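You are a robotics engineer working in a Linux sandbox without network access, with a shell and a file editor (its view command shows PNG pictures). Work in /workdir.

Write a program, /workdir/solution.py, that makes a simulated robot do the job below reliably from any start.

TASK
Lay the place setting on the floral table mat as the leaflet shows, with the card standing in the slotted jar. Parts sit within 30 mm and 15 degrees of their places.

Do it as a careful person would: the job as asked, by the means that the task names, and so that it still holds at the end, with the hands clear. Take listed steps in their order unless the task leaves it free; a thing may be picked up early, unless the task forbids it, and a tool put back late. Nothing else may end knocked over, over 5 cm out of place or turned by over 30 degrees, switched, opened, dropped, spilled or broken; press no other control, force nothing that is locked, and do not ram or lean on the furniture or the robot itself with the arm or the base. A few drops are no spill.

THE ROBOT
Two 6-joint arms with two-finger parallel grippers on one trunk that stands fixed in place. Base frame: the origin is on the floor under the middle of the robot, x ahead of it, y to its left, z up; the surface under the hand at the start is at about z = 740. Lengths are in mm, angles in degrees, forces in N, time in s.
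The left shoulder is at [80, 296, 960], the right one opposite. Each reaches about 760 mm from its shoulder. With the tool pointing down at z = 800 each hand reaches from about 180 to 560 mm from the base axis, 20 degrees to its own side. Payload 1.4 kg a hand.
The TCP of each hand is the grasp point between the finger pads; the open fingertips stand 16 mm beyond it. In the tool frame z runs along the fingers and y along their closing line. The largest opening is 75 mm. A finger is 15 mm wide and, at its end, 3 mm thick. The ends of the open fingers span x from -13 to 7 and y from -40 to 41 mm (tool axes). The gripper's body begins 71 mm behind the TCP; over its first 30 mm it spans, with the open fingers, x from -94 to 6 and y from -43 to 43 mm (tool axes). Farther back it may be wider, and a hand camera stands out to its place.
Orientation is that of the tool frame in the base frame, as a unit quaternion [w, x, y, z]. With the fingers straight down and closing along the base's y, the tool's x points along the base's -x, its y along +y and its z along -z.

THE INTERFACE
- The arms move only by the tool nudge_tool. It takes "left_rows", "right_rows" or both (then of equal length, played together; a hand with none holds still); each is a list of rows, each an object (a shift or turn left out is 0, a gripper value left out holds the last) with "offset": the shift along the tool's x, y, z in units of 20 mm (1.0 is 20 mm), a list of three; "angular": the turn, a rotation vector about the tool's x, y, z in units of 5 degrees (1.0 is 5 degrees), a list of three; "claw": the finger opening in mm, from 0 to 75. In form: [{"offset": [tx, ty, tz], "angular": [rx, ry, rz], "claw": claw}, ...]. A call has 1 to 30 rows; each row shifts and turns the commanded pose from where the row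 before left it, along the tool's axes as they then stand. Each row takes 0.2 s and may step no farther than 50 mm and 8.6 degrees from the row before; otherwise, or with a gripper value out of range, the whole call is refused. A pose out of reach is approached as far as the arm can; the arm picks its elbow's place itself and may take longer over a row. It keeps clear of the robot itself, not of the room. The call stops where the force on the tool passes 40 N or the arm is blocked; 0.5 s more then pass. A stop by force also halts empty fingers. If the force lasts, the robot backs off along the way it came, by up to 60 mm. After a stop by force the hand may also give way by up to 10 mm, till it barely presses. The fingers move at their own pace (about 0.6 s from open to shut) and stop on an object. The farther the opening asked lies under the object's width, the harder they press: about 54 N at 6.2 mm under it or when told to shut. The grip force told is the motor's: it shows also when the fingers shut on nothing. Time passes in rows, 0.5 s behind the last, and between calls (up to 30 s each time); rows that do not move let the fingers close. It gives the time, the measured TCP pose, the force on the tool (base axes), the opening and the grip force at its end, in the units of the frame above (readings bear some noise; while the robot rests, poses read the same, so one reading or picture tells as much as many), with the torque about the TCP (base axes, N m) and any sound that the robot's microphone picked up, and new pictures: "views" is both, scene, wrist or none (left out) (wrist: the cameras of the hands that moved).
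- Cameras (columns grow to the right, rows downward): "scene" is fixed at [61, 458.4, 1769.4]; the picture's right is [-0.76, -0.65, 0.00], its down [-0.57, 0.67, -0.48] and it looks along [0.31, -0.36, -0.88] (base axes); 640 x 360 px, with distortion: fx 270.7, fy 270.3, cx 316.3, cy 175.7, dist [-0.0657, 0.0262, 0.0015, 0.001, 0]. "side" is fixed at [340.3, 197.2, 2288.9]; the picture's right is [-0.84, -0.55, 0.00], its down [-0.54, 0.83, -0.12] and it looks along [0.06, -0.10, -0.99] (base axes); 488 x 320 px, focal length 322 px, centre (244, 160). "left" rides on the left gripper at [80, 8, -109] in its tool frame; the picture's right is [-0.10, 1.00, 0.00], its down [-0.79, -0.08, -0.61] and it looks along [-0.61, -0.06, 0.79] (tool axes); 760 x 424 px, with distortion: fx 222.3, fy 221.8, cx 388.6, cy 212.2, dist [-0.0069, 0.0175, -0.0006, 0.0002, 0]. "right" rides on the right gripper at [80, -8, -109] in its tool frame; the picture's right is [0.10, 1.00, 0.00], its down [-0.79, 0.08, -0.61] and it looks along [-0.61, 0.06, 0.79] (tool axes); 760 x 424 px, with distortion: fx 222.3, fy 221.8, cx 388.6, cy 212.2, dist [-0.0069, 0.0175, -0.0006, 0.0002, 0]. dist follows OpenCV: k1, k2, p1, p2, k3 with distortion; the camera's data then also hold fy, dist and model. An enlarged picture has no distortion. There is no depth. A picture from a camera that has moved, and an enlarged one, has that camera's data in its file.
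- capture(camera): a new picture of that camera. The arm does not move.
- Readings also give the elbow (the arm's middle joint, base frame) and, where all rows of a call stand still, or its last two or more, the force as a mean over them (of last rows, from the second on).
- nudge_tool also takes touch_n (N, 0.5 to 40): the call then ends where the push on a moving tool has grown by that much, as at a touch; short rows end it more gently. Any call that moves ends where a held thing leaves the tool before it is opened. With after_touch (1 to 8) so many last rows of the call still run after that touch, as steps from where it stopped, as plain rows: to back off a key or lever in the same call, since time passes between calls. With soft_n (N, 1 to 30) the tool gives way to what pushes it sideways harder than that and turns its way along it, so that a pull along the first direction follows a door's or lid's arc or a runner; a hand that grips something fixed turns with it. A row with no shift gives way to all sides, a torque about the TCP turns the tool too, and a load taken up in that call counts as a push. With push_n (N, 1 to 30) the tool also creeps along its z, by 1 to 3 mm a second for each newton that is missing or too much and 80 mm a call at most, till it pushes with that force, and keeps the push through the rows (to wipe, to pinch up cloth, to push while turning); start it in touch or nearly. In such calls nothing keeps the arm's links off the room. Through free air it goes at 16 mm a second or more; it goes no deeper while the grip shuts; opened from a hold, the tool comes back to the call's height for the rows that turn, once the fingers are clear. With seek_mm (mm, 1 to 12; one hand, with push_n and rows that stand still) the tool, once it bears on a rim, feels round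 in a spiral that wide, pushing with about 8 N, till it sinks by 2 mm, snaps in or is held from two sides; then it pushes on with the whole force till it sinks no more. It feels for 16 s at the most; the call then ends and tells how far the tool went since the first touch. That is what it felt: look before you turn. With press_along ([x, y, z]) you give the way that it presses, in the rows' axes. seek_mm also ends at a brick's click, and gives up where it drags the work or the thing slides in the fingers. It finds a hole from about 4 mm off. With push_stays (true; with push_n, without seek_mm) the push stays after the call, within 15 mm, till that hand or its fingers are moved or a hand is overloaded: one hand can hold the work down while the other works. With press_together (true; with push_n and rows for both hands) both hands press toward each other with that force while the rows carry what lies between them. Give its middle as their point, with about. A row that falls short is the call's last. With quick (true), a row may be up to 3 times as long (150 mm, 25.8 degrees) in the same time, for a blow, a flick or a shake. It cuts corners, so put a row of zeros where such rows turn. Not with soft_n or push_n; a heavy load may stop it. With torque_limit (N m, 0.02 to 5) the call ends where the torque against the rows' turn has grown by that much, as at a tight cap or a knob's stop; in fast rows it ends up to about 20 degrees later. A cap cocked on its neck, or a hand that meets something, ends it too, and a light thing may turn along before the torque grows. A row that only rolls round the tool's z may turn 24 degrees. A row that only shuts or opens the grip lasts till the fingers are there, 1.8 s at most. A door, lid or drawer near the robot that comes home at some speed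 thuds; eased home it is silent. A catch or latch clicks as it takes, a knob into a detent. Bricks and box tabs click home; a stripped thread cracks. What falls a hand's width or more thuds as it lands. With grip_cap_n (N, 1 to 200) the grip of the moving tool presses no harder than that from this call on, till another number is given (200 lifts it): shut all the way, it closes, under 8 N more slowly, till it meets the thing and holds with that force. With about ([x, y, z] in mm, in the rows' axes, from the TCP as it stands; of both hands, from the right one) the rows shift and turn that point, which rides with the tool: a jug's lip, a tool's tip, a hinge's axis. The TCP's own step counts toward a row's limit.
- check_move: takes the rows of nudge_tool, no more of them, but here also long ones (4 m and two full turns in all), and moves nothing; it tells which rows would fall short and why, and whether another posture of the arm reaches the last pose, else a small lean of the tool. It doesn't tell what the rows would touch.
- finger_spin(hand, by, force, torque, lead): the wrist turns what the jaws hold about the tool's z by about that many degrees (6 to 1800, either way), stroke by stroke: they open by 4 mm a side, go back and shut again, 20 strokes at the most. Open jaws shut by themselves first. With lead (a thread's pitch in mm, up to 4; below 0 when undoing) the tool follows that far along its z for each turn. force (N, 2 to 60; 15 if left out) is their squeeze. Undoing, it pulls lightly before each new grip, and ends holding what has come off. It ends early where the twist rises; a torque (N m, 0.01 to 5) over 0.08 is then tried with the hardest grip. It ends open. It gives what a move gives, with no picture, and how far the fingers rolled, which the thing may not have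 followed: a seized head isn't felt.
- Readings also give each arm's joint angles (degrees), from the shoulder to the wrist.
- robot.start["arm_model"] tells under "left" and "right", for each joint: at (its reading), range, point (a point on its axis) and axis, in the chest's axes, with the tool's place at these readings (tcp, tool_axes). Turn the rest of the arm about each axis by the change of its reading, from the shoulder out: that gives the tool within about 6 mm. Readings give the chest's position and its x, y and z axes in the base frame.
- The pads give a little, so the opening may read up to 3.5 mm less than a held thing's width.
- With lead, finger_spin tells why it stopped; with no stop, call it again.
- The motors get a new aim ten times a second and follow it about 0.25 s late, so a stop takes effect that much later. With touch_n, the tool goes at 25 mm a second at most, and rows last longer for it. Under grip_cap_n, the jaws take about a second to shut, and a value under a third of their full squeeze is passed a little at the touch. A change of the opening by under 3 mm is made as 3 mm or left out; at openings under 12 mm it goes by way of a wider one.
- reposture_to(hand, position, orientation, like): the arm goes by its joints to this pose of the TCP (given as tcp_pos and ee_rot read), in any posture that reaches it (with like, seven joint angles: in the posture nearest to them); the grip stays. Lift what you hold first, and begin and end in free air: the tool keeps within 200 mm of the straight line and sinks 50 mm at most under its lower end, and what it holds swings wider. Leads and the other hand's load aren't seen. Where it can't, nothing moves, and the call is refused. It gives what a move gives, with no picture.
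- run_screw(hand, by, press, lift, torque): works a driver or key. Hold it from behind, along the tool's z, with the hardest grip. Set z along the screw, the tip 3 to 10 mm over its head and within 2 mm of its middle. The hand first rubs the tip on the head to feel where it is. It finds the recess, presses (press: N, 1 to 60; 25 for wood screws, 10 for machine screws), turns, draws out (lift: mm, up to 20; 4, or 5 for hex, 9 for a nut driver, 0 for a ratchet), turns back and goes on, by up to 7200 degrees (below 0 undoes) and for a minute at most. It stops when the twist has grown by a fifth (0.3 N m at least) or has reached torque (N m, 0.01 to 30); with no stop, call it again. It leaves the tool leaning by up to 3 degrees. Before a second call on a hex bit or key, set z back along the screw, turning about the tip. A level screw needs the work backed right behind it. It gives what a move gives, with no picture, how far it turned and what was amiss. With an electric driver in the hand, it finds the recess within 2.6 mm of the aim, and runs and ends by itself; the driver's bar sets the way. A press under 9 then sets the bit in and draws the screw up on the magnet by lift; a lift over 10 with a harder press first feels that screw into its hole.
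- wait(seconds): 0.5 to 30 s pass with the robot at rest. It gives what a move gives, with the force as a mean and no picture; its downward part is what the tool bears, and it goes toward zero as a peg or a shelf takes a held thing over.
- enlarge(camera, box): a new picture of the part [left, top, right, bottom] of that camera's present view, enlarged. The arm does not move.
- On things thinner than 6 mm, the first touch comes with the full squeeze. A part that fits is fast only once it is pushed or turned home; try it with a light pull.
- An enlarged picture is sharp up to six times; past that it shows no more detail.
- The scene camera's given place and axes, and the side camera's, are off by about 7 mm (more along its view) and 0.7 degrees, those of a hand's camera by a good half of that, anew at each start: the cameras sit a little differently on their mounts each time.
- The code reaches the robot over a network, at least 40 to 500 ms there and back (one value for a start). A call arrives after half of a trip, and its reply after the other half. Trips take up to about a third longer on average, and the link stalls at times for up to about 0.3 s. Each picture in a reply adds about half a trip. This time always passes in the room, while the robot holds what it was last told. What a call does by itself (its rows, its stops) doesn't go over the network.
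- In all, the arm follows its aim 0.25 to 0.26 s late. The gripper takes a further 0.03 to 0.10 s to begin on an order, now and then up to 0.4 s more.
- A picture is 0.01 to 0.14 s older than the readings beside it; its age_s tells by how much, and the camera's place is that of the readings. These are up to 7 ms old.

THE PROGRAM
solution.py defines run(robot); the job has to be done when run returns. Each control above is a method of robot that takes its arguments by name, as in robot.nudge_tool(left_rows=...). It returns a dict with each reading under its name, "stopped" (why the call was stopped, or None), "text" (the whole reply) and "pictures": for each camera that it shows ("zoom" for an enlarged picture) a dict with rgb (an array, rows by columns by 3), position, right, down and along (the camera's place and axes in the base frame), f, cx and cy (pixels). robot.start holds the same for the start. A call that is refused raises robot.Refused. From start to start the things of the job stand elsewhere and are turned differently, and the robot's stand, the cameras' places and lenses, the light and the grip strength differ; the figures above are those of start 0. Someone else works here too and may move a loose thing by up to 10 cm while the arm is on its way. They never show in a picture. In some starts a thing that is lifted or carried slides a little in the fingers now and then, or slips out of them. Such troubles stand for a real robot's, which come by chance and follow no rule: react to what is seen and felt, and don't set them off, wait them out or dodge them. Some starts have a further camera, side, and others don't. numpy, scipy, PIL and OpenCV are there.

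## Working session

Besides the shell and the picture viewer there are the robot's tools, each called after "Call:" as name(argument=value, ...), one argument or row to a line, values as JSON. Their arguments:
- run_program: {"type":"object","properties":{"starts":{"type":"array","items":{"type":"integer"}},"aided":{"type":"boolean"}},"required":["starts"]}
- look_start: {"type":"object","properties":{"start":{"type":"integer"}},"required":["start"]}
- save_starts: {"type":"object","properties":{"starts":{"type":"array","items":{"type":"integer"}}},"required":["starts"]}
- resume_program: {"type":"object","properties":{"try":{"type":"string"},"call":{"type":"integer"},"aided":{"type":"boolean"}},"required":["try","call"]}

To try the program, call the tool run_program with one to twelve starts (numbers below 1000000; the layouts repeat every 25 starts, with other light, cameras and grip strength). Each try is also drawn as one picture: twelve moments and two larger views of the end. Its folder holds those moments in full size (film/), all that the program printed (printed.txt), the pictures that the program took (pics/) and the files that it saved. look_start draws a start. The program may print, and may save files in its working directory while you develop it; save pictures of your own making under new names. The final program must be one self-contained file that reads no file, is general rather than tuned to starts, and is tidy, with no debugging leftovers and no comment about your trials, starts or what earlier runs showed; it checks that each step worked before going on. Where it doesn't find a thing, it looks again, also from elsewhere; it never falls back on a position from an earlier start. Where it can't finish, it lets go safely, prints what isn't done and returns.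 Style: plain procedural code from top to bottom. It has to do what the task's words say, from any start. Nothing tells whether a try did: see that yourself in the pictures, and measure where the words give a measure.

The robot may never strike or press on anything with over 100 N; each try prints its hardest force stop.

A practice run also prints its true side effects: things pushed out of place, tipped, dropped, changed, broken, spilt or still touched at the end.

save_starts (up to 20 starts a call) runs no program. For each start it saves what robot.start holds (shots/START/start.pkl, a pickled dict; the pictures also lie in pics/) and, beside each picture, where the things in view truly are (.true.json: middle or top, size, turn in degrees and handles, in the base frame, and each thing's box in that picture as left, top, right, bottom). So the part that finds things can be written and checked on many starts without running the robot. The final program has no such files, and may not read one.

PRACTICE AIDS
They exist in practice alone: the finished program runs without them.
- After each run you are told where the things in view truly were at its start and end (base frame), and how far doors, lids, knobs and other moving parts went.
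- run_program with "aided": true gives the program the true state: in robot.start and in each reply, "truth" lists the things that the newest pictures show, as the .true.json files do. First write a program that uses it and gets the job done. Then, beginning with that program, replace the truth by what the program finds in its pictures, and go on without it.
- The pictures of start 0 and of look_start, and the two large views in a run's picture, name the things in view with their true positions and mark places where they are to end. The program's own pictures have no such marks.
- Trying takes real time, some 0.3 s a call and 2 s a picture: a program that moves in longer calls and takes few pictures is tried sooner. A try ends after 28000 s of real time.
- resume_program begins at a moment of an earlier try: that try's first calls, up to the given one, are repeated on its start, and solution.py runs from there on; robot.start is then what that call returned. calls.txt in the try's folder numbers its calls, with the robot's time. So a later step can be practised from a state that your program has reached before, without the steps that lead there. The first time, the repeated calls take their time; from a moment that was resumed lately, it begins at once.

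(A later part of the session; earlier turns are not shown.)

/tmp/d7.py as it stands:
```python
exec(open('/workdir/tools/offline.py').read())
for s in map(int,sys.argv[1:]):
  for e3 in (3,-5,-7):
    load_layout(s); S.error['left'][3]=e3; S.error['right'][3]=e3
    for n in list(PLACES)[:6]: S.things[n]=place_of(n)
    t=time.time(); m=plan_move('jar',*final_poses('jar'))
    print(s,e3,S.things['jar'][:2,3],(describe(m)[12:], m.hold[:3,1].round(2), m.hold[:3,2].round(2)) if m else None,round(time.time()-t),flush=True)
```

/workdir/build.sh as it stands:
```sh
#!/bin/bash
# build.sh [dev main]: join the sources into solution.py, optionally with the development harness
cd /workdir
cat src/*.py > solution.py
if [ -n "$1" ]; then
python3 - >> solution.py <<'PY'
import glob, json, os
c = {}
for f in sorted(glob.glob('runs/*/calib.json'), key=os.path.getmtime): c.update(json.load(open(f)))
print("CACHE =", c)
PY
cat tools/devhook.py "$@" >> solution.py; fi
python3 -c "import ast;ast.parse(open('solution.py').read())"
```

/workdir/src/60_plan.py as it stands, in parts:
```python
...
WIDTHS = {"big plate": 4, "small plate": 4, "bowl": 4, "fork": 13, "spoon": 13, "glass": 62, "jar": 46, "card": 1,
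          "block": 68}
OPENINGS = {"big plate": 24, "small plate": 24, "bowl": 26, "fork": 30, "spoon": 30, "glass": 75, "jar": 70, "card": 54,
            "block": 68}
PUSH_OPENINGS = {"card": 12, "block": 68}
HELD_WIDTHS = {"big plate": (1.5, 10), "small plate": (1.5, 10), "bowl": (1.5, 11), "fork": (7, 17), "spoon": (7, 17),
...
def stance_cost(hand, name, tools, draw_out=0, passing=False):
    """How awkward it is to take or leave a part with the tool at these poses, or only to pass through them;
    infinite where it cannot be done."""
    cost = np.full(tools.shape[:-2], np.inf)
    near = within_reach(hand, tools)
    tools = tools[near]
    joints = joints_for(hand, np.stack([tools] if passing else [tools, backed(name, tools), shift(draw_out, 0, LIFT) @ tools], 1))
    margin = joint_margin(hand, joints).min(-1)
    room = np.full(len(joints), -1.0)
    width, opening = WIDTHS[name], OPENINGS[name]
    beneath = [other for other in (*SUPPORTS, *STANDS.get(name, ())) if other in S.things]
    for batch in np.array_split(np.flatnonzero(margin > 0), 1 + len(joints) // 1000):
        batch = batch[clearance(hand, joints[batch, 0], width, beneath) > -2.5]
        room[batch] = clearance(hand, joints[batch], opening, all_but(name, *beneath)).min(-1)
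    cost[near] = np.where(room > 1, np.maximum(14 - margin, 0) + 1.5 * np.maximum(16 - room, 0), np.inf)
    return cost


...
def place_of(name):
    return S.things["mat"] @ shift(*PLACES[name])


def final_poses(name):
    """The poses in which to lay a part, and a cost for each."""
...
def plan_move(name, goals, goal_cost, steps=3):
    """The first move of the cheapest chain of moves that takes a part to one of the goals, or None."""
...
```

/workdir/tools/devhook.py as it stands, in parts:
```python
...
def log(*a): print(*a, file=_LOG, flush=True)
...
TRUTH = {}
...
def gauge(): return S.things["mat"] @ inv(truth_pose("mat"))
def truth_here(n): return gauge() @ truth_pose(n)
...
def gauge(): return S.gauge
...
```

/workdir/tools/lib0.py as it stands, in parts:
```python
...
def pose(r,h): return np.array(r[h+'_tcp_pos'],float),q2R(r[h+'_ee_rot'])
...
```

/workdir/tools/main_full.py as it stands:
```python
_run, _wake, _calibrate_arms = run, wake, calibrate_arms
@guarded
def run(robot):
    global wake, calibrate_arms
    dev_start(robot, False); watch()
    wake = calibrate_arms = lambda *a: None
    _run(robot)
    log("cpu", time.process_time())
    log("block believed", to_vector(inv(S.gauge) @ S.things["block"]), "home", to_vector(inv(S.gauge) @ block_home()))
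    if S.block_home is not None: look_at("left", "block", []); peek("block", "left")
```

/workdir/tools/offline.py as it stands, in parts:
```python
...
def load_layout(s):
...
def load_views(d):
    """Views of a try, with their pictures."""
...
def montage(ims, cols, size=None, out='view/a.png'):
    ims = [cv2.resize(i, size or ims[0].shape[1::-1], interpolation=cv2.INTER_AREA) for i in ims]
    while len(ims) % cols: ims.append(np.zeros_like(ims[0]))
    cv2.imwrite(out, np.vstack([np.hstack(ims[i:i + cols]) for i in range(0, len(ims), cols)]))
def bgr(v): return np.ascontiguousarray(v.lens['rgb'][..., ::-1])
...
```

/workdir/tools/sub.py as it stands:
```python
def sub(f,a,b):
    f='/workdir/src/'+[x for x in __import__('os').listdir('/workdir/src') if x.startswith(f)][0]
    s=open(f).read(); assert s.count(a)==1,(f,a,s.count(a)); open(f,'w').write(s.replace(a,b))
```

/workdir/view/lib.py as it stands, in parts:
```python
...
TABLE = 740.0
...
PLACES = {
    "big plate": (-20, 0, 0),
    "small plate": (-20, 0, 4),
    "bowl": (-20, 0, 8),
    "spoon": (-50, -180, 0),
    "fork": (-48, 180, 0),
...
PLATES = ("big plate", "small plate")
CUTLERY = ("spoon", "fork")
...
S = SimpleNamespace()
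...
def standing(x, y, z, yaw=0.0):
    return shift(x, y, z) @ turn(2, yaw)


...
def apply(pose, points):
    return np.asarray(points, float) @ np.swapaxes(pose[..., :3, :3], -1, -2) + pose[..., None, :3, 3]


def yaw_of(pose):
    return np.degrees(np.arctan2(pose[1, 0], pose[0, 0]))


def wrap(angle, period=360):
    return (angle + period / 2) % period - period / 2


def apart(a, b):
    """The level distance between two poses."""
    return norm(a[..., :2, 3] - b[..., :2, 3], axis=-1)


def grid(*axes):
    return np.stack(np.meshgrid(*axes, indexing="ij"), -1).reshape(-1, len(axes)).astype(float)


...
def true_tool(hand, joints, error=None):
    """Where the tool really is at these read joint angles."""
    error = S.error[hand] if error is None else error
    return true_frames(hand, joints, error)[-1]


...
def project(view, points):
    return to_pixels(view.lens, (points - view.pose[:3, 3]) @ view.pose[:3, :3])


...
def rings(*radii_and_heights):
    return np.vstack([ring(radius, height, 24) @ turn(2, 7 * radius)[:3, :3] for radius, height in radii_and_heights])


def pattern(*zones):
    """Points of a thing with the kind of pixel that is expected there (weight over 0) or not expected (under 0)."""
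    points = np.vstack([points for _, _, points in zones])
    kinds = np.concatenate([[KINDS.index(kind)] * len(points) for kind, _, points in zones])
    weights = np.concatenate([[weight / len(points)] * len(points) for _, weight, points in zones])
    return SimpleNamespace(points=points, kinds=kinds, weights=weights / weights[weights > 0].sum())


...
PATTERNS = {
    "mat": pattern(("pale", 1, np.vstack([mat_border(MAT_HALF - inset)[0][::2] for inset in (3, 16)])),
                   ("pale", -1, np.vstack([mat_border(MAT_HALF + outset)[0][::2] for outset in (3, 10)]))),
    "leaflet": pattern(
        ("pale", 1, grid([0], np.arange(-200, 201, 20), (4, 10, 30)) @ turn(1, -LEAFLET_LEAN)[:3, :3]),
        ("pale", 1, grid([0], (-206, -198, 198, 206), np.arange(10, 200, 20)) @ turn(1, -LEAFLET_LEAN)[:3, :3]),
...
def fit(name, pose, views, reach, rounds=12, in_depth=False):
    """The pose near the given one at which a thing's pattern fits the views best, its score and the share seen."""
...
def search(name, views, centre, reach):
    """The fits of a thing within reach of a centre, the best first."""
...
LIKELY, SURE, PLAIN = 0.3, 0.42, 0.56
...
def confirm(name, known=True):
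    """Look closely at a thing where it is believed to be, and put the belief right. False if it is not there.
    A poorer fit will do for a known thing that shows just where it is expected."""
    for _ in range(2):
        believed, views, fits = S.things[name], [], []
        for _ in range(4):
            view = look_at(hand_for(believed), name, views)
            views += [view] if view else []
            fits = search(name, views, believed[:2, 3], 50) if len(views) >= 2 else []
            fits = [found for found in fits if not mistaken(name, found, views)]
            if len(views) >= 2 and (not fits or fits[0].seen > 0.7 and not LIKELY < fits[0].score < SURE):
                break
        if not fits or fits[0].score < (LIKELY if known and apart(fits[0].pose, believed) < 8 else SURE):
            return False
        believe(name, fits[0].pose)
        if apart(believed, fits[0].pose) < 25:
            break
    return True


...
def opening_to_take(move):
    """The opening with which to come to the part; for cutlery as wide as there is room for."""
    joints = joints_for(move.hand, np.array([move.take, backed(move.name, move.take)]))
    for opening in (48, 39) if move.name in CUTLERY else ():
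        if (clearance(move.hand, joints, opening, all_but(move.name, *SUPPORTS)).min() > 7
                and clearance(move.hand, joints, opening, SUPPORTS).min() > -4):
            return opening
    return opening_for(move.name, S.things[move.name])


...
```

```bash
cd /workdir; python3 - <<'EOF'
exec(open('tools/sub.py').read())
sub('60','"glass": 75, "jar": 70, "card": 54,','"glass": 75, "jar": 60, "card": 54,')
sub('60','''PUSH_OPENINGS =''','''WIDER_OPENINGS = {"fork": (48, 39), "spoon": (48, 39), "jar": (72, 66)}
PUSH_OPENINGS =''')
sub('60','''    width, opening = WIDTHS[name], OPENINGS[name]
''','''    width, opening = (OPENINGS if name == "jar" else WIDTHS)[name], OPENINGS[name]
''')
sub('70','''for cutlery as wide as there is room for."""''','''for a small one as wide as there is room for."""''')
sub('70','''    for opening in (48, 39) if move.name in CUTLERY else ():
''','''    for opening in WIDER_OPENINGS.get(move.name, ()):
''')
EOF
sed -i 's/for e3 in (3,-5,-7)/for e3 in (2.8,0,-3,-5)/; s/m.hold\[:3,2\].round(2))/m.hold[:3,2].round(2), opening_to_take(m))/' /tmp/d7.py; timeout 400 python3 /tmp/d7.py 18 10
```

```text
18 2.8 [741. 327.] ('l c  29 last q[ 1 76 45  7  2 19]->[-31  39 123 -33  -2  15] mis0 lean0 at[ 0.  0. 23.]', array([-0.6, -0.8,  0.2]), array([-0.7,  0.4, -0.7]), 72) 1
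18 0 [741. 327.] ('l c  34 last q[ 1 81 36 14  1 19]->[-30  40 120 -29  -1  16] mis0 lean0 at[ 0.  0. 23.]', array([-0.6, -0.8,  0.2]), array([-0.7,  0.4, -0.7]), 72) 1
18 -3 [741. 327.] ('l c  49 last q[ 2 80 39 11 10 41]->[-28  41 122 -32   9  39] mis0 lean0 at[ 0.  0. 27.]', array([-0.8, -0.5,  0.4]), array([-0.6,  0.5, -0.6]), 66) 29
18 -5 [741. 327.] ('l c  85 via [496. 100. 150.] q[  0  81  42   4 -18 -42]->[-16  45 121 -39  18 -20] mis0 lean0 at[ 0.  0. 27.]', array([ 0.2, -0.9, -0.4]), array([-0.9,  0.1, -0.5]), 60) 138
10 2.8 [682. 323.] ('l c   9 last q[ 6 69 54 18 19 24]->[-23  35 120 -13 -20 -26] mis0 lean0 at[ 0.  0. 23.]', array([-0.2,  1. ,  0. ]), array([ 0.6,  0.1, -0.8]), 72) 1
10 0 [682. 323.] ('l c   9 last q[ 5 72 47 25 18 23]->[-22  36 117  -9 -20 -26] mis0 lean0 at[ 0.  0. 23.]', array([-0.2,  1. ,  0. ]), array([ 0.6,  0.1, -0.8]), 72) 1
10 -3 [682. 323.] ('l c  20 last q[ 5 74 45 28 22 47]->[-23  38 115  -9 -18  -2] mis0 lean0 at[ 0.  0. 23.]', array([0.2, 1. , 0.2]), array([ 0.7,  0.1, -0.8]), 72) 1
10 -5 [682. 323.] ('l c  30 last q[ 4 76 42 28 15 37]->[-24  41 109   0 -25 -12] mis0 lean0 at[ 0.  0. 23.]', array([0. , 1. , 0.2]), array([ 0.6,  0.2, -0.8]), 72) 1
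```

```bash
cd /workdir; cat > /tmp/j3.py <<'EOF'
exec(open('/workdir/tools/offline.py').read())
base=[("pale", 1, rings((8, 43), (14, 43), (19, 33))), ("pale", -0.6, rings((28, 28), (33, 28))),
      ("edge", 1, rings((15.3, 43), (18, 38), (21, 31))), ("edge", -0.7, rings((31, 28), (35, 28))),
      ("edge", -0.7, grid((-10, -8, -6, 6, 8, 10), (-6, -3, 0, 3, 6), [43])),
      ("dark", 1, grid((-0.6, 0, 0.6), np.arange(-14, 15, 2), [41]))]
beyond=grid((-1.5,0,1.5),np.outer((-1,1),np.arange(30,44,3)).ravel(),[41])
variants={'base':base,
 'edge2':[("pale",0.5,base[0][2]),("edge",2,np.vstack([base[2][2],rings((22.5,25))])),("edge",-1.2,rings((31, 28), (35, 28))),("edge",-1,base[4][2]),base[5],("dark",-1,beyond)]}
ds=[d for d in sorted(glob.glob('runs/03[013]_*')) if 'start34' not in d and '118' not in d]
for d in ds[int(sys.argv[1])::2]:
    try: vs,D=load_views(d)
    except Exception as e: print(d,'skip'); continue
    S.wood=D['wood']; S.gauge=D['gauge']
    sw=[v for v in vs if v.tag=='sweep'][:10]; first=next(v for v in vs if v.tag in CUTLERY)
    out=d[5:]+' '
    for k,z in variants.items():
        PATTERNS['jar']=pattern(*z)
        S.things={n:p for n,p in first.things.items() if n not in ('jar','card','block','fork','spoon')}; TRUTH.clear(); TRUTH.update(first.truth); T=truth_here('jar')
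        f=search('jar',sw,S.things['table'][:2,3],900)
        out+=f"| {k} "+" ".join(f"{x.score:.2f}{'*' if apart(x.pose,T)<10 else ''}" for x in f)
        for tag in ('glance jar',):
            for v in [v for v in vs if v.tag==tag]:
                S.things=dict(v.things); TRUTH.update(v.truth); T=truth_here('jar'); g=fit('jar',v.things['jar'],[v],3)
                ray=(T[:3,3]+(0,0,40)-v.pose[:3,3]); e=(g.pose-T)[:3,3]; e-=ray*(ray@e)/(ray@ray)
                out+=f" g{g.score:.2f}/{norm(e):.1f}/{(inv(T)@g.pose)[0,3]:.1f}/{wrap(yaw_of(g.pose)-yaw_of(T),180):.0f}"
    print(out,flush=True)
EOF
(timeout 560 python3 /tmp/j3.py 0 > /tmp/o0 2>&1 & timeout 560 python3 /tmp/j3.py 1 > /tmp/o1 2>&1; wait); cat /tmp/o0 /tmp/o1
```

```text
030_start24 | base 0.70* 0.48 0.37 g0.91/2.2/1.5/2 g0.46/2.6/2.5/2| edge2 0.69* 0.47 0.36 g0.86/2.7/1.2/-1 g0.52/2.3/2.0/9
030_start6 | base 0.65* 0.44 0.36 g0.79/2.4/1.5/-0 g0.49/1.3/1.2/2| edge2 0.63* 0.39 g0.69/2.7/1.6/-1 g0.52/1.3/0.9/3
030_start70 | base 0.84* 0.40 g0.89/1.5/-1.2/2 g0.59/2.6/-2.0/3| edge2 0.79* 0.39 g0.81/1.4/-1.2/2 g0.64/2.4/-1.9/-5
030_start73 | base 0.64* 0.36 0.26 g0.90/2.9/-2.4/0 g0.31/1.6/1.1/2| edge2 0.60* g0.85/3.5/-2.7/-1 g0.35/1.2/1.0/10
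031_start30 | base 0.77* 0.31 g0.81/2.0/2.0/2 g0.49/2.0/1.6/1| edge2 0.71* 0.30 g0.68/2.5/2.1/2 g0.53/1.6/1.3/3
031_start33 | base 0.78* g0.79/2.3/-2.2/-0 g0.84/1.1/-1.0/3| edge2 0.74* g0.69/2.3/-2.2/-0 g0.98/1.1/-1.1/3
031_start36 | base 0.77* 0.42 0.30 g0.87/0.5/-0.0/2 g0.68/0.9/-0.8/2| edge2 0.74* 0.40 g0.80/0.6/-0.0/1 g0.78/1.1/-0.6/1
033_start102 | base 0.81* g0.81/0.7/-0.6/1 g0.62/2.7/1.3/2| edge2 0.77* g0.71/0.8/-0.6/1 g0.70/2.6/1.2/2
033_start104 | base 0.59* 0.34 0.34 g0.63/1.7/0.2/1| edge2 0.54* 0.34 0.33 g0.68/0.9/0.1/2
033_start115 | base 0.76* 0.38 g0.89/1.9/-1.8/0 g0.83/3.3/-3.3/2| edge2 0.72* g0.82/1.7/-1.7/-0 g0.96/3.3/-3.3/1
033_start121 | base 0.47* 0.41 0.39 g0.56/0.8/0.3/-1 g0.77/2.5/-1.7/1| edge2 0.45* 0.39 0.31 g0.54/1.5/-0.0/-1 g0.87/2.5/-1.7/1
030_start51 | base 0.81* 0.45 g0.60/3.5/4.9/-0 g0.56/2.8/2.0/4| edge2 0.78* g0.63/3.4/4.7/-1 g0.56/2.4/2.3/0
030_start67 | base 0.84* 0.38 g0.77/3.1/0.8/-0 g0.71/2.4/0.3/5| edge2 0.79* 0.36 g0.68/3.2/0.7/0 g0.73/2.3/0.3/5bash: 12117 Killed                     timeout 560 python3 /tmp/j3.py 1 > /tmp/o1 2>&1
```

```bash
cd /workdir; python3 - <<'EOF'
exec(open('tools/sub.py').read())
sub('55','''        if not fits or fits[0].score < (LIKELY if known and apart(fits[0].pose, believed) < 8 else SURE):
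            return False
''','''        elsewhere = PLAIN if known and name == "jar" else SURE
        if not fits or fits[0].score < (LIKELY if known and apart(fits[0].pose, believed) < 8 else elsewhere):
            return False
''')
EOF
python3 - <<'EOF'
import glob,re,collections
n=collections.Counter()
for f in sorted(glob.glob('/workdir/runs/*/log.txt')):
    last=None
    for l in open(f,errors='ignore'):
        m=re.match(r'take @(\d+) (.*) True',l)
        if m: last=(m.group(2),int(m.group(1))); n[m.group(2)]+=1
        if 'left the tool' in l:
            print(f.split('/')[3],last,l[:60].strip(),re.search(r'row \d+',l).group(0))
print(n)
EOF
```

```text
019_start2 ('spoon', 89) #90 t157 l n6 [636.4 473.9 780.6] miss [ 2.6  0.2 -3.3] q [ row 6
020_start39 ('spoon', 159) #182 t576 l n1 [689.9 475.8 774.9] miss [16.2  5.6 23.5] q [ row 1
020_start40 ('fork', 174) #175 t485 l n30 [531.5 472.2 809. ] miss [77.9 41.7 25.5] q row 25
022_start67 ('spoon', 174) #175 t531 l n22 [424.  454.8 810.6] miss [18.8  0.5 27.2] q row 18
022_start67 ('fork', 229) #230 t686 l n30 [349.8 256.2 809.8] miss [30.1 78.  23.2] q row 26
028_start24 ('fork', 45) #46 t166 l n13 [383.7 149.5 786.4] miss [-0.1  1.6 -0.1] q [ row 13
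030_start24 ('spoon', 143) #144 t496 l n30 [429.9 278.1 877.1] miss [ 83.8 508.3  89.6] row 14
033_start114 ('spoon', 173) #203 t767 l n1 [694.6 475.7 775.8] miss [15.6  5.  24.4] q [ row 1
033_start118 ('jar', 251) #252 t912 l n30 [717.6 319.  918.5] miss [232.3 255.  116.6] row 15
034_start18 ('jar', 56) #58 t217 l n30 [727.8 300.1 854.1] miss [242.6 236.8  61.3] row 15
Counter({'spoon': 122, 'card': 110, 'jar': 70, 'fork': 64, 'big plate': 46, 'glass': 41, 'small plate': 39, 'bowl': 39})
```

```bash
cd /workdir; cat > /tmp/h1.py <<'EOF'
exec(open('/workdir/tools/offline.py').read())
for s in list(range(25))[int(sys.argv[1])::2]:
    load_layout(s); out=f"{s:2d} "; t=time.time()
    for n in list(PLACES)[:7]:
        if n not in PLATES:
            m=plan_move(n,*final_poses(n),1)
            if m:
                P=true_tool(m.hand,m.way)@inv(m.hold); z=P[:,2,3]-TABLE; tilt=np.degrees(np.arccos(np.clip(P[:,2,2],-1,1)))
                out+=f"| {n} c{m.cost:3.0f} n{len(z):2d} h{z.max():3.0f}/{z.mean():3.0f} t{tilt.max():2.0f} "
            else: out+=f"| {n} none "
        S.things[n]=place_of(n)
    print(out,round(time.time()-t),flush=True)
EOF
(timeout 560 python3 /tmp/h1.py 0 > /tmp/o0 2>&1 & timeout 560 python3 /tmp/h1.py 1 > /tmp/o1 2>&1; wait); sort -n /tmp/o0 /tmp/o1
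```

```text
 0 | bowl c  3 n28 h 64/ 56 t 0 | spoon c 94 n53 h150/131 t 0 | fork c 15 n28 h 68/ 59 t 0 | glass c  7 n24 h 30/ 28 t 0 | jar c  2 n 9 h 30/ 28 t 0  45
 1 | bowl c  2 n21 h 64/ 55 t 0 | spoon c 29 n50 h103/ 93 t 2 | fork none | glass c 10 n23 h 56/ 51 t 0 | jar c  3 n 8 h 30/ 28 t 0  32
 2 | bowl c  2 n25 h 64/ 56 t 0 | spoon none | fork c 20 n31 h 68/ 59 t 0 | glass c  3 n24 h 30/ 28 t 0 | jar c  1 n13 h 30/ 28 t 0  46
 3 | bowl c  3 n28 h 64/ 56 t 0 | spoon none | fork c 21 n32 h 68/ 60 t 0 | glass c  2 n23 h 30/ 28 t 0 | jar c  1 n12 h 30/ 28 t 0  35
 4 | bowl c  2 n23 h 64/ 55 t 0 | spoon none | fork c 15 n32 h103/ 66 t 0 | glass c  2 n26 h 30/ 28 t 0 | jar c 17 n26 h 30/ 28 t 0  43
 5 | bowl c  2 n22 h 64/ 55 t 0 | spoon none | fork c 15 n31 h 68/ 59 t 0 | glass c 10 n22 h 30/ 28 t 0 | jar c  2 n 8 h 30/ 27 t 0  32
 6 | bowl c  2 n23 h 64/ 55 t 0 | spoon none | fork c 33 n28 h 68/ 59 t 0 | glass c  3 n25 h 30/ 28 t 0 | jar c  2 n 9 h 30/ 27 t 0  46
 7 | bowl c  2 n24 h 64/ 56 t 0 | spoon c 35 n53 h150/131 t 0 | fork c 22 n29 h 68/ 59 t 2 | glass c  7 n19 h 30/ 28 t 0 | jar c  1 n 9 h 30/ 28 t 0  38
 8 | bowl c  2 n26 h 64/ 56 t 0 | spoon c105 n58 h140/124 t 0 | fork c 59 n30 h 68/ 59 t 0 | glass c  8 n26 h 30/ 28 t 0 | jar c  1 n 8 h 30/ 27 t 0  46
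 9 | bowl c  2 n24 h 64/ 56 t 0 | spoon none | fork c 24 n36 h 90/ 81 t 0 | glass c  2 n23 h 30/ 28 t 0 | jar c  1 n 8 h 30/ 27 t 0  48
10 | bowl c  2 n24 h 64/ 56 t 0 | spoon none | fork c  2 n11 h 30/ 30 t 0 | glass c  4 n22 h 30/ 28 t 0 | jar c  9 n17 h 30/ 28 t 0  42
11 | bowl c  3 n27 h 64/ 56 t 0 | spoon c 28 n54 h155/ 93 t 6 | fork c 61 n30 h 68/ 59 t 0 | glass c  5 n22 h 30/ 28 t 0 | jar c  2 n11 h 30/ 28 t 0  48
12 | bowl c  2 n23 h 64/ 56 t 0 | spoon c 36 n60 h152/134 t 3 | fork c  4 n14 h 30/ 30 t 0 | glass c  8 n25 h 30/ 28 t 0 | jar c  1 n11 h 30/ 28 t 0  47
13 | bowl c  2 n22 h 64/ 55 t 0 | spoon c 43 n47 h105/ 94 t 3 | fork c 19 n35 h101/ 86 t 2 | glass c  8 n21 h 30/ 28 t 0 | jar c  2 n10 h 30/ 28 t 0  38
14 | bowl c  2 n25 h 64/ 56 t 0 | spoon c 92 n90 h103/ 94 t 8 | fork c 91 n41 h 85/ 57 t 0 | glass c  7 n23 h 30/ 28 t 0 | jar c  1 n 9 h 30/ 27 t 0  37
15 | bowl c  2 n26 h 64/ 56 t 0 | spoon c 23 n57 h 56/ 54 t 4 | fork none | glass c  2 n18 h 30/ 28 t 0 | jar c  1 n12 h 30/ 28 t 0  46
16 | bowl c  3 n27 h 64/ 56 t 0 | spoon none | fork c 17 n24 h 43/ 36 t 2 | glass c  4 n24 h 30/ 28 t 0 | jar c 10 n45 h 55/ 51 t 0  46
17 | bowl c  2 n22 h 64/ 55 t 0 | spoon c 91 n103 h163/143 t13 | fork c 17 n31 h 68/ 59 t 0 | glass c  1 n19 h 30/ 28 t 0 | jar c  3 n30 h 30/ 27 t 0  49
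18 | bowl c  2 n24 h 64/ 56 t 0 | spoon none | fork c 15 n31 h 68/ 59 t 0 | glass c  5 n22 h 30/ 28 t 0 | jar c 34 n30 h 90/ 80 t 0  32
19 | bowl c  2 n22 h 64/ 55 t 0 | spoon none | fork c 43 n25 h 55/ 50 t 0 | glass c  2 n22 h 30/ 28 t 0 | jar c  1 n10 h 30/ 28 t 0  51
20 | bowl c  2 n25 h 64/ 56 t 0 | spoon none | fork c 61 n40 h 55/ 54 t 0 | glass c  2 n22 h 30/ 28 t 0 | jar c  1 n11 h 30/ 28 t 0  45
21 | bowl c  2 n24 h 64/ 56 t 0 | spoon c 17 n63 h140/128 t 0 | fork none | glass c  5 n24 h 30/ 28 t 0 | jar c 31 n25 h 30/ 27 t 0  35
22 | bowl c  2 n22 h 64/ 56 t 0 | spoon none | fork none | glass c  8 n21 h 30/ 28 t 0 | jar c  2 n 9 h 30/ 28 t 0  26
23 | bowl c  3 n26 h 64/ 56 t 0 | spoon c  9 n33 h109/ 90 t 2 | fork none | glass c 11 n21 h 31/ 28 t 0 | jar c  3 n14 h 30/ 28 t 0  30
24 | bowl c  2 n24 h 64/ 56 t 0 | spoon c 52 n55 h140/125 t 2 | fork c  4 n11 h 30/ 30 t 0 | glass c  8 n24 h 30/ 28 t 0 | jar c  2 n 9 h 30/ 28 t 0  48
```

```bash
cd /workdir; grep -c reposture runs/032*/calls.txt; cat > /tmp/v9.py <<'EOF'
exec(open('/workdir/tools/offline.py').read())
vs,D=load_views('runs/030_start24'); S.gauge=D['gauge']
ims=[]
def crop(v,name,size=300):
    TRUTH.clear(); TRUTH.update(v.truth); t=TRUTH[name]; c=t['centre']
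    T=gauge()@standing(c[0],c[1],c[2]-6.5,t['yaw']+90)
    px=project(v,apply(T,grid((0,100),(-24,24),(0,13)))); c=px.mean(0); h=np.ptp(px,axis=0).max()*0.6
    M=np.array([[size/2/h,0,size/2-c[0]*size/2/h],[0,size/2/h,size/2-c[1]*size/2/h]])
    im=cv2.warpAffine(bgr(v),M,(size,size),flags=cv2.INTER_CUBIC); r=v.pose[:3,3]-T[:3,3]
    cv2.putText(im,f"{v.call} tilt{t['tilt']:.0f} el{np.degrees(np.arcsin(r[2]/norm(r))):.0f}",(3,15),0,0.5,(0,255,0)); return im
for v in vs:
    if v.tag in('spoon','glance spoon') and v.call>100: ims.append(crop(v,'spoon'))
ims=ims[:10]+[crop(v,'fork') for v in vs if v.tag in ('fork','glance fork')][-5:]
montage(ims,5)
EOF
python3 /tmp/v9.py
```

```text
runs/032_start26/calls.txt:0
runs/032_start31/calls.txt:1
runs/032_start38/calls.txt:0
runs/032_start45/calls.txt:0
runs/032_start47/calls.txt:0
runs/032_start49/calls.txt:0
runs/032_start59/calls.txt:0
runs/032_start92/calls.txt:0
```

View /workdir/view/a.png

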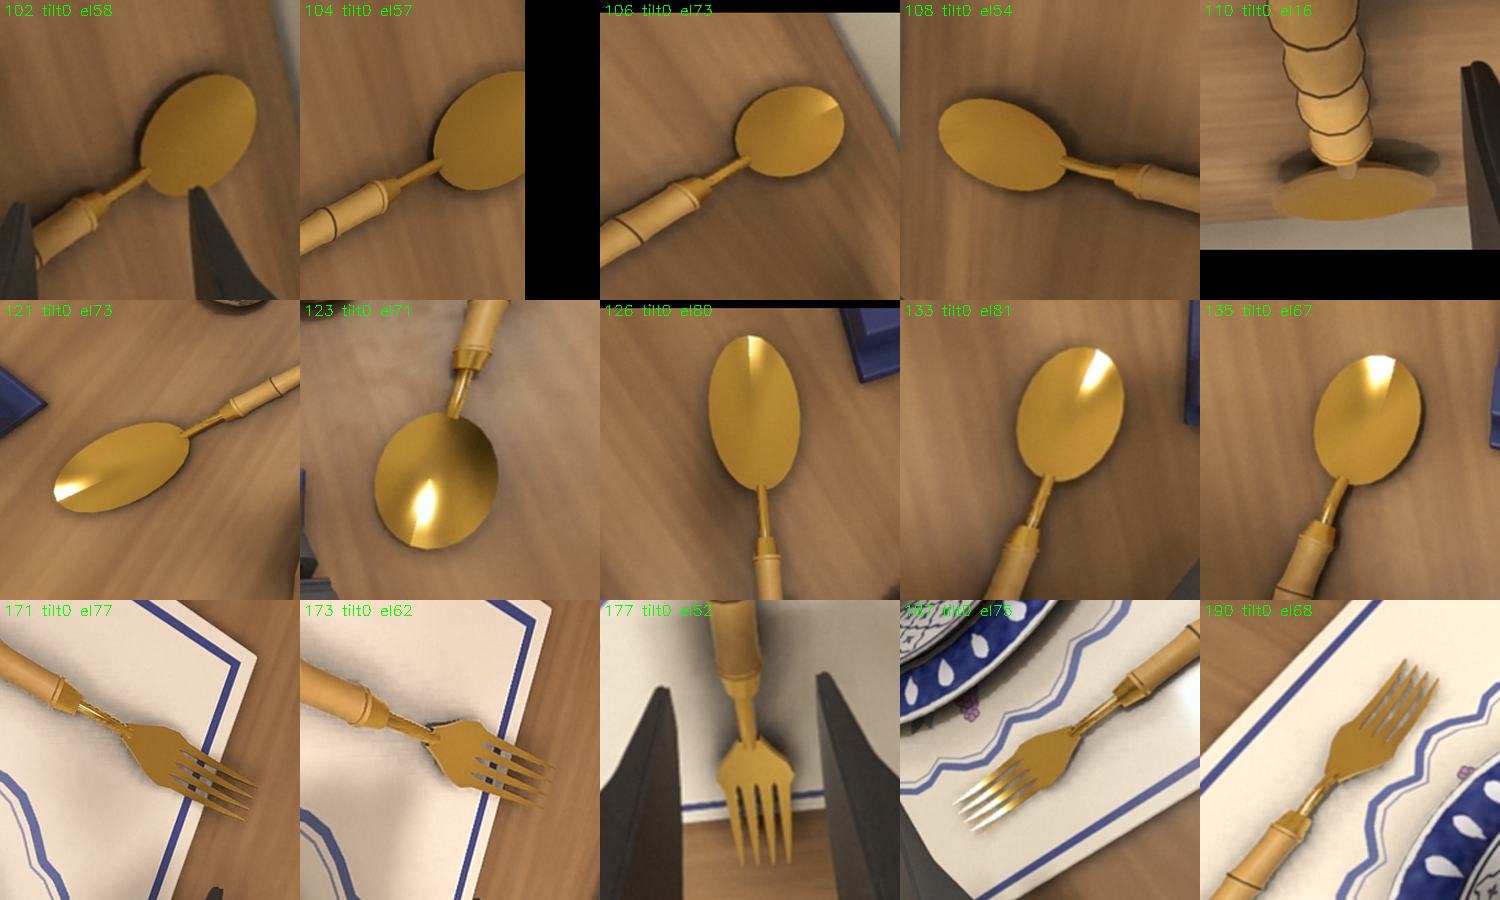

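```bash
cd /workdir; grep -v '^#' runs/030_start24/log.txt | sed -n '/take @143/,/spoon DONE/p' | cut -c1-200; sed -i 's/v.call>100/v.call>144/; s/^ims=ims\[:10\].*/ims=ims[:10]/' /tmp/v9.py; python3 /tmp/v9.py; cat runs/032_start31/calls.txt | grep -n -B2 -A2 reposture
```

```text
take @143 spoon True width 11.7 (0s)
carry @145 FAILED (0s)
search @151 spoon v2 0.78 seen1.0 [439 290 740  56] err[1 0 0] yaw-0 next[0.34, 0.27] (6s)
plan_move @151 spoon       l c  15 last q[-22  37 131  -2 -29  99]->[-72  74  49  39 -27 105] mis0 lean0 at[-17.   2.  18.] out0 (8s)
glance @153 spoon 0.80 seen1.0 moved[ 1. -1.] [440 288 740  56] err[ 3 -2  0] yaw-0 (0s)
take @157 spoon True width 11.6 (0s)
search @168 spoon v2 0.80 seen1.0 [ 368 -232  745   -1] err[1 2 0] yaw0 next[0.36, 0.31] (6s)
glance @169 mat 0.62 seen0.4 moved[ 1. -0.] [414 -52 745   0] err[1 0 0] yaw0 (0s)
lay @169 spoon DONE off [ 5. -1.  0. -1.] (111s)
59-59 198.4 s capture
60-60 202.6 s nudge_tool
61:61 203.4 s reposture_to
62-62 204.2 s nudge_tool
63-63 204.2 s capture
```

View /workdir/view/a.png

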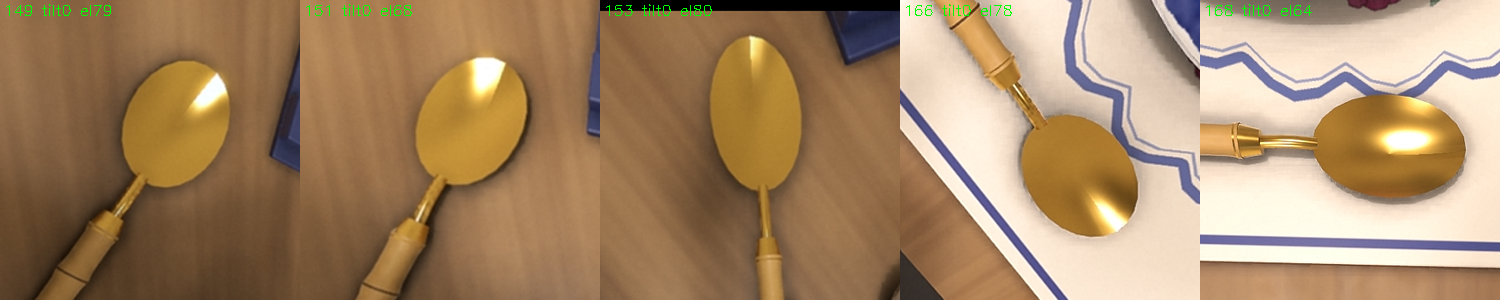

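```bash
cd /workdir; grep -a -l 'tilt1[0-9][0-9]\|tilt.,. 1[0-9][0-9]' runs/*/log.txt; grep -a -h 'spoon.*tilt1[0-9][0-9]\|fork.*tilt1[0-9][0-9]' runs/*/log.txt | head; grep -a 'left the tool' -B6 -A3 runs/028_start24/log.txt runs/022_start67/log.txt runs/020_start40/log.txt | cut -c1-230
```

```text
runs/018_start5/log.txt
runs/022_start67/log.txt
runs/022_start70/log.txt
runs/033_start118/log.txt
search @237 fork v2 0.73 seen1.0 [353 255 740 -33] err[  0  -1 -13] yaw0 tilt179 next[0.53] (3s)
glance @241 fork 0.73 seen1.0 moved[-0.  2.] [353 257 743 -33] err[  0   1 -11] yaw1 tilt179 (0s)
search @253 fork v2 0.71 seen1.0 [328 178 743   0] err[  0   0 -14] yaw-0 tilt180 next[0.46] (3s)
runs/028_start24/log.txt-glance @41 fork 0.74 seen1.0 moved[2. 1.] [444 147 745  -1] err[4 1 0] yaw-1 (1s)
runs/028_start24/log.txt-#42 t156 l n1 [434.3 146.8 806.6] miss [-0.2 -0.8  0.1] q [-20.  48.  76.  57.  -1. -25.] F [2.2, -0.2, -0.4] op 30.4 0.0   
runs/028_start24/log.txt-#43 t158 l n6 [435.  147.9 762.4] miss [0.5 0.3 0.9] q [-19.  53.  80.  50.  -0. -24.] F [2.2, -0.1, 2.0] op 30.6 0.4   
runs/028_start24/log.txt-#44 t160 l n5 [434.9 148.3 762. ] miss [0.4 0.7 8.5] q [-19.  53.  79.  50.  -0. -24.] F [-2.8, 0.7, 5.2] op 20.4 0.0   
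runs/028_start24/log.txt-#45 t162 l n1 [434.7 147.9 762.2] miss [0.2 0.3 8.7] q [-19.  53.  79.  50.  -1. -25.] F [-1.3, 0.9, 4.7] op 11.4 58.6   
runs/028_start24/log.txt-take @45 fork True width 11.4 (0s)
runs/028_start24/log.txt:#46 t166 l n13 [383.7 149.5 786.4] miss [-0.1  1.6 -0.1] q [-22.  41.  96.  46.  -0. -27.] F [1.4, -0.5, 0.4] op 0.0 40.1  stopped in row 13 (left hand): the held thing left the tool; the commanded pose is
runs/028_start24/log.txt-#47 reposture_to {'hand': 'left', 'position': [384.54277217025117, 151.47102153649863, 785.8943878610509], 'like': [21.6, 40.6, 0.0, 95.8, 45.7, 90.5, 26.9], 'orientation': [-0.014745459869430579, -0.04598
runs/028_start24/log.txt-carry @47 FAILED (0s)
runs/028_start24/log.txt-#48 t168 l n1 [383.5 149.8 786.3] miss [-0.2  0.3 -0.1] q [-22.  41.  96.  46.  -0. -27.] F [0.2, 0.1, -0.6] op 30.0 0.1   
--
runs/022_start67/log.txt-glance @170 spoon 0.86 seen0.9 moved[1. 1.] [588 453 760 -91] err[3 1 3] yaw0 (0s)
runs/022_start67/log.txt-#171 t523 l n1 [579.9 452.2 821.9] miss [ 0.2  0.  -0.4] q [  9.  62.  51.  62. -10. 100.] F [-3.9, -0.9, -0.3] op 30.0 0.1   
runs/022_start67/log.txt-#172 t524 l n6 [586.9 458.9 777.8] miss [ 0.1 -1.5 -0.7] q [  9.  68.  50.  57. -10. 101.] F [-2.8, -0.2, 0.3] op 30.0 0.0   
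runs/022_start67/log.txt-#173 t526 l n1 [588.9 459.3 778. ] miss [ 2.1 -1.1 -0.6] q [  9.  68.  49.  58. -10. 101.] F [-0.5, -0.5, 0.4] op 20.0 0.1   
runs/022_start67/log.txt-#174 t527 l n1 [588.9 459.4 778. ] miss [ 2.1 -1.  -0.6] q [  9.  68.  49.  58. -10. 101.] F [0.0, -0.4, 0.7] op 11.8 52.8   
runs/022_start67/log.txt-take @174 spoon True width 11.8 (0s)
runs/022_start67/log.txt:#175 t531 l n22 [424.  454.8 810.6] miss [18.8  0.5 27.2] q [ 11.  37. 101.  42. -14.  74.] F [0.2, -0.9, -0.1] op 0.0 41.1  stopped in row 18 (left hand): the held thing left the tool; the commanded pose 
runs/022_start67/log.txt-#176 reposture_to {'hand': 'left', 'position': [415.1513958961951, 453.2066465571239, 806.700666481289], 'like': [-11.3, 36.8, 0.0, 100.6, 42.1, 103.6, -74.4], 'orientation': [-0.07809800314661035, 0.51905
runs/022_start67/log.txt-carry @176 FAILED (0s)
runs/022_start67/log.txt-#177 t533 l n1 [424.  454.5 810.7] miss [ 0.  -0.3  0.1] q [ 11.  37. 101.  42. -14.  74.] F [0.4, 0.0, -0.3] op 30.0 0.0   
--
runs/022_start67/log.txt-glance @225 fork 0.72 seen1.0 moved[ 4. -1.] [412 396 740 -90] err[2 1 0] yaw0 (0s)
runs/022_start67/log.txt-#226 t676 l n1 [410.6 404.9 801.1] miss [-1.9 -1.  -0.5] q [  9.  33. 105.  48.  -1. 100.] F [-1.2, 0.2, 1.0] op 29.5 0.2   
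runs/022_start67/log.txt-#227 t678 l n6 [413.4 404.9 758. ] miss [ 0.9 -1.   1.5] q [  9.  39. 108.  39.  -1. 100.] F [-0.1, -0.6, 3.5] op 29.5 0.1   
runs/022_start67/log.txt-#228 t679 l n5 [415.3 405.7 758.2] miss [ 2.8 -0.2  9.6] q [  9.  40. 107.  39.  -1. 100.] F [-1.3, -1.6, 8.2] op 20.5 0.2   
runs/022_start67/log.txt-#229 t680 l n1 [415.2 405.4 758.2] miss [ 2.7 -0.5  9.6] q [  9.  39. 107.  39.  -1. 100.] F [-2.5, 0.1, 9.4] op 11.5 53.7   
runs/022_start67/log.txt-take @229 fork True width 11.5 (0s)
runs/022_start67/log.txt:#230 t686 l n30 [349.8 256.2 809.8] miss [30.1 78.  23.2] q [-11.  28. 112.  46.  -0.  19.] F [2.5, -1.3, 1.0] op 0.0 40.8  stopped in row 26 (left hand): the held thing left the tool; the commanded pose i
runs/022_start67/log.txt-#231 reposture_to {'hand': 'left', 'position': [340.2621053131492, 261.66732320776055, 810.4544482523381], 'like': [10.9, 28.1, 0.0, 111.6, 46.2, 90.3, -19.4], 'orientation': [-0.05209238026404065, 0.26190
runs/022_start67/log.txt-carry @231 FAILED (0s)
runs/022_start67/log.txt-#232 t688 l n1 [349.8 256.5 810. ] miss [0.  0.2 0.2] q [-11.  28. 112.  46.  -0.  19.] F [1.4, -0.2, 0.9] op 30.0 0.0   
--
runs/020_start40/log.txt-glance @170 fork 0.69 seen0.7 moved[7. 1.] [ 647  533  740 -169] err[ 7  0 -4] yaw-1 tilt2 (0s)
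runs/020_start40/log.txt-#171 t474 l n1 [640.5 523.1 788.8] miss [-1.3 -1.6 -2.7] q [20. 64. 58. 17.  1. 13.] F [-1.9, -0.8, -0.3] op 30.4 0.1   
runs/020_start40/log.txt-#172 t476 l n6 [670.2 534.4 760.6] miss [-0.1 -1.3  2.2] q [20. 79. 36. 25.  1. 13.] F [-4.9, -1.7, 2.0] op 30.4 0.2   
runs/020_start40/log.txt-#173 t478 l n5 [672.6 535.6 759.6] miss [ 2.2 -0.1  9.2] q [20. 79. 35. 24.  1. 13.] F [-3.2, -1.2, 1.9] op 20.6 0.1   
runs/020_start40/log.txt-#174 t479 l n1 [675.1 536.3 759.7] miss [4.7 0.7 9.3] q [20. 79. 37. 22.  1. 13.] F [-0.1, -0.4, 1.7] op 11.7 50.0   
runs/020_start40/log.txt-take @174 fork True width 11.7 (0s)
runs/020_start40/log.txt:#175 t485 l n30 [531.5 472.2 809. ] miss [77.9 41.7 25.5] q [ 11.  47.  83.  27. -35. -39.] F [-1.3, 0.6, -0.2] op 0.0 34.5  stopped in row 25 (left hand): the held thing left the tool; the commanded pose 
runs/020_start40/log.txt-#176 reposture_to {'hand': 'left', 'position': [529.8076717844252, 466.0830639322355, 802.817784199033], 'like': [-11.1, 47.4, 0.0, 83.2, 27.4, 124.9, 39.1], 'orientation': [0.24877509877746476, -0.4493042
runs/020_start40/log.txt-carry @176 FAILED (0s)
runs/020_start40/log.txt-#177 t487 l n1 [532.7 472.4 809.6] miss [1.2 0.2 0.6] q [ 11.  47.  83.  27. -35. -39.] F [-0.3, 0.2, -0.2] op 30.0 0.0   
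```

```bash
cd /workdir; grep -a -h 'tilt1[0-9][0-9]\|tilt.,. 1[0-9][0-9]' runs/018_start5/log.txt runs/022_start70/log.txt | head -5 | cut -c1-200; cat > /tmp/v9.py <<'EOF'
exec(open('/workdir/tools/offline.py').read())
vs,D=load_views('runs/022_start67'); S.gauge=D['gauge']
ims=[]
def crop(v,name,size=375):
    TRUTH.clear(); TRUTH.update(v.truth); t=TRUTH[name]; c=t['centre']
    T=gauge()@standing(c[0],c[1],c[2]-6.5,t['yaw']+90)
    px=project(v,apply(T,grid((0,100),(-24,24),(0,13)))); c=px.mean(0); h=np.ptp(px,axis=0).max()*0.55
    M=np.array([[size/2/h,0,size/2-c[0]*size/2/h],[0,size/2/h,size/2-c[1]*size/2/h]])
    im=cv2.warpAffine(bgr(v),M,(size,size),flags=cv2.INTER_CUBIC); r=v.pose[:3,3]-T[:3,3]
    cv2.putText(im,f"{v.call} tilt{t['tilt']:.0f} el{np.degrees(np.arcsin(r[2]/norm(r))):.0f} {t['foot_top_z']}",(3,15),0,0.5,(0,255,0)); return im
ims=[crop(v,'fork') for v in vs if v.tag in ('fork','glance fork') and v.call>215][:8]
montage(ims,4)
EOF
python3 /tmp/v9.py
```

```text
search @304 card v2 0.23 seen1.0 [613 207 747  15] err[-25  -8  22] yaw-0 tilt115 next[] (2s)
search @310 card v3 0.40 seen0.9 [643 218 747  14] err[ 5  3 22] yaw-0 tilt115 next[0.19] (3s)
search @314 card v2 0.29 seen1.0 [624 215 747  15] err[-14   0  22] yaw-0 tilt115 next[] (2s)
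search @331 card v8 0.36 seen1.0 [510 471 747 -90] err[-128  256   22] yaw75 tilt115 next[0.35] (4s)
search @336 card v2 0.22 seen1.0 [523 476 747 -91] err[-115  262   22] yaw74 tilt115 next[] (2s)
```

View /workdir/view/a.png

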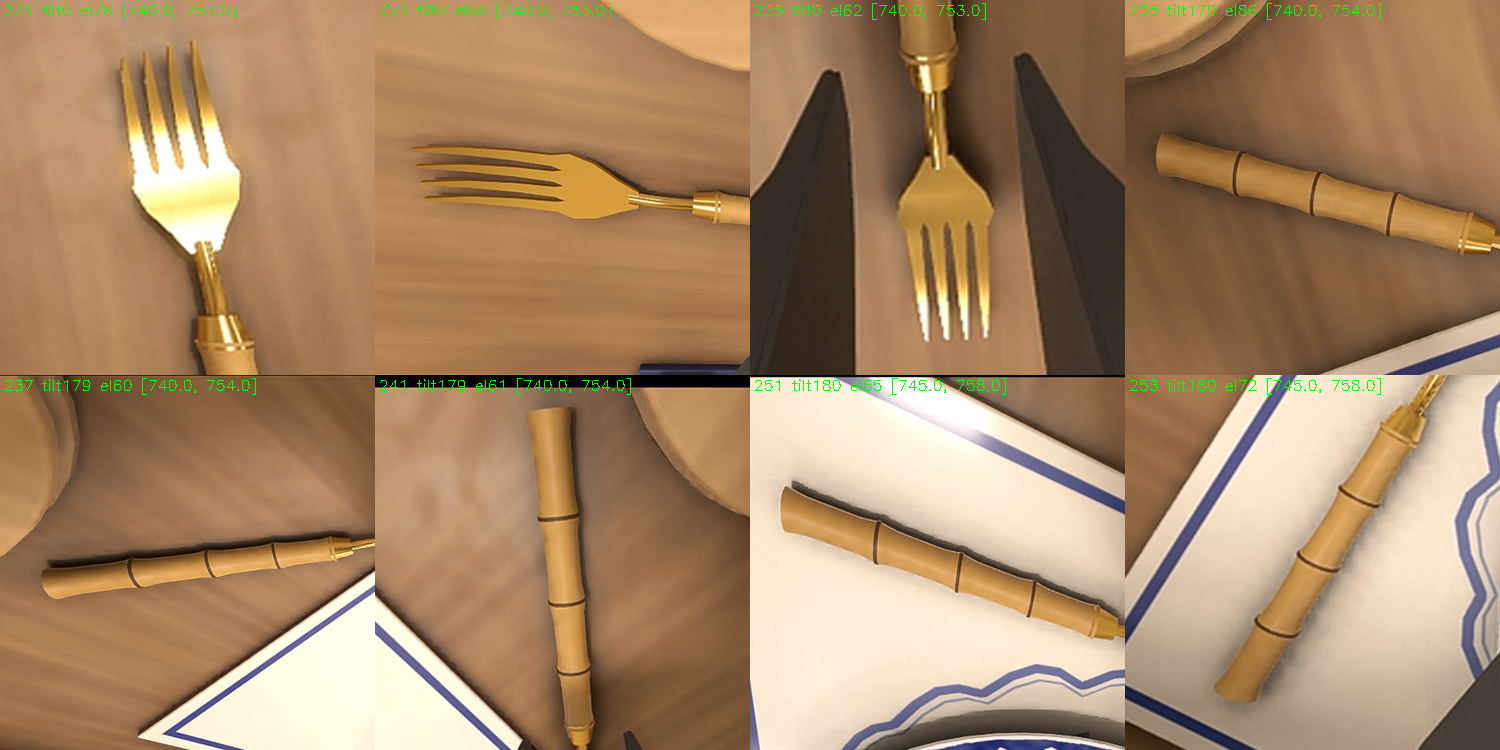

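```bash
cd /workdir; cat tools/jumps.py; python3 tools/jumps.py runs/02[0-9]_* runs/03[013]_* 2>&1 | cut -c1-220 | tail -70
```

```text
"""Moves of things between views that no grasp or push of that thing explains."""
import sys, pickle, re, glob, numpy as np
for d in sys.argv[1:]:
    try: D = pickle.load(open(d + '/views.pkl', 'rb'))
    except Exception: continue
    L = open(d + '/log.txt').read()
    takes = [(int(a), b) for a, b in re.findall(r'take @(\d+) (.*?) (?:True|False)', L)]
    pushes = [int(a) for a in re.findall(r'push_block @(\d+)', L)]
    last = {}; out = []
    for v in D['views']:
        for n, t in v['truth'].items():
            if n in last and last[n][1] is not t:
                c0, t0 = last[n]; dd = np.linalg.norm(np.subtract(t['centre'], t0['centre'])); dy = abs((t['yaw'] - t0['yaw'] + 180) % 360 - 180)
                own = any(c0 - 25 <= c <= v['call'] and (m == n or n == 'block' and m == 'card') for c, m in takes) or n in ('card', 'block') and any(c0 - 8 <= c <= v['call'] + 8 for c in pushes)
                if (dd > 8 or dy > 8) and not own: out.append(f"{n}@{c0}-{v['call']} {dd:.0f}mm {dy:.0f}deg" + (" LAID" if re.search(rf'lay @(\d+) {n} DONE', L) and int(re.search(rf'lay @(\d+) {n} DONE', L)[1]) <= v['call'] else ""))
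            if n not in last or last[n][1] is not t: last[n] = (v['call'], t)
    print(d[5:], '; '.join(out))
020_start43 
020_start44 jar@224-226 94mm 4deg
021_start22 
021_start27 
021_start41 
021_start43 
021_start44 
022_start41 
022_start51 
022_start67 jar@373-380 10mm 12deg LAID
022_start70 spoon@223-234 358mm 1deg LAID; jar@421-433 22mm 30deg
022_start71 
022_start72 card@417-423 33mm 7deg; block@417-423 33mm 7deg; fork@527-533 41mm 26deg
022_start73 
023_start43 
023_start67 
023_start72 
024_start24 
024_start51 fork@74-82 45mm 37deg
024_start6 
024_start67 
024_start72 
024_start73 
025_start73 
026_start24 
026_start51 
026_start6 
026_start67 
026_start72 
026_start73 
027_start44 
027_start51 
027_start67 
027_start72 
027_start73 
028_start24 
028_start44 
028_start51 fork@39-50 68mm 48deg
028_start6 
028_start67 card@66-68 195mm 46deg; card@68-70 145mm 36deg; card@70-72 82mm 22deg; jar@72-144 12mm 1deg LAID; card@72-144 341mm 173deg
028_start72 fork@72-82 15mm 9deg
028_start73 
029_start51 fork@35-45 36mm 23deg
029_start6 
029_start67 jar@59-69 26mm 12deg LAID
029_start72 
029_start73 
030_start24 spoon@98-100 73mm 0deg
030_start51 
030_start6 fork@121-129 33mm 12deg; rest@121-129 30mm 12deg
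030_start67 jar@250-260 52mm 35deg LAID
030_start70 
030_start72 card@200-207 15mm 9deg; block@200-207 16mm 9deg; card@263-274 13mm 5deg; block@263-274 11mm 5deg
030_start73 
031_start25 
031_start30 
031_start32 
031_start33 
031_start34 
031_start35 
031_start36 
031_start37 small plate@80-90 17mm 1deg
033_start102 
033_start103 
033_start104 
033_start114 
033_start115 
033_start116 card@171-183 80mm 58deg; block@171-183 79mm 58deg; card@260-273 5mm 10deg; block@260-273 4mm 10deg
033_start118 
033_start121 
```

```bash
cd /workdir; ./build.sh tools/main_full.py
```

```text
(no output)
```

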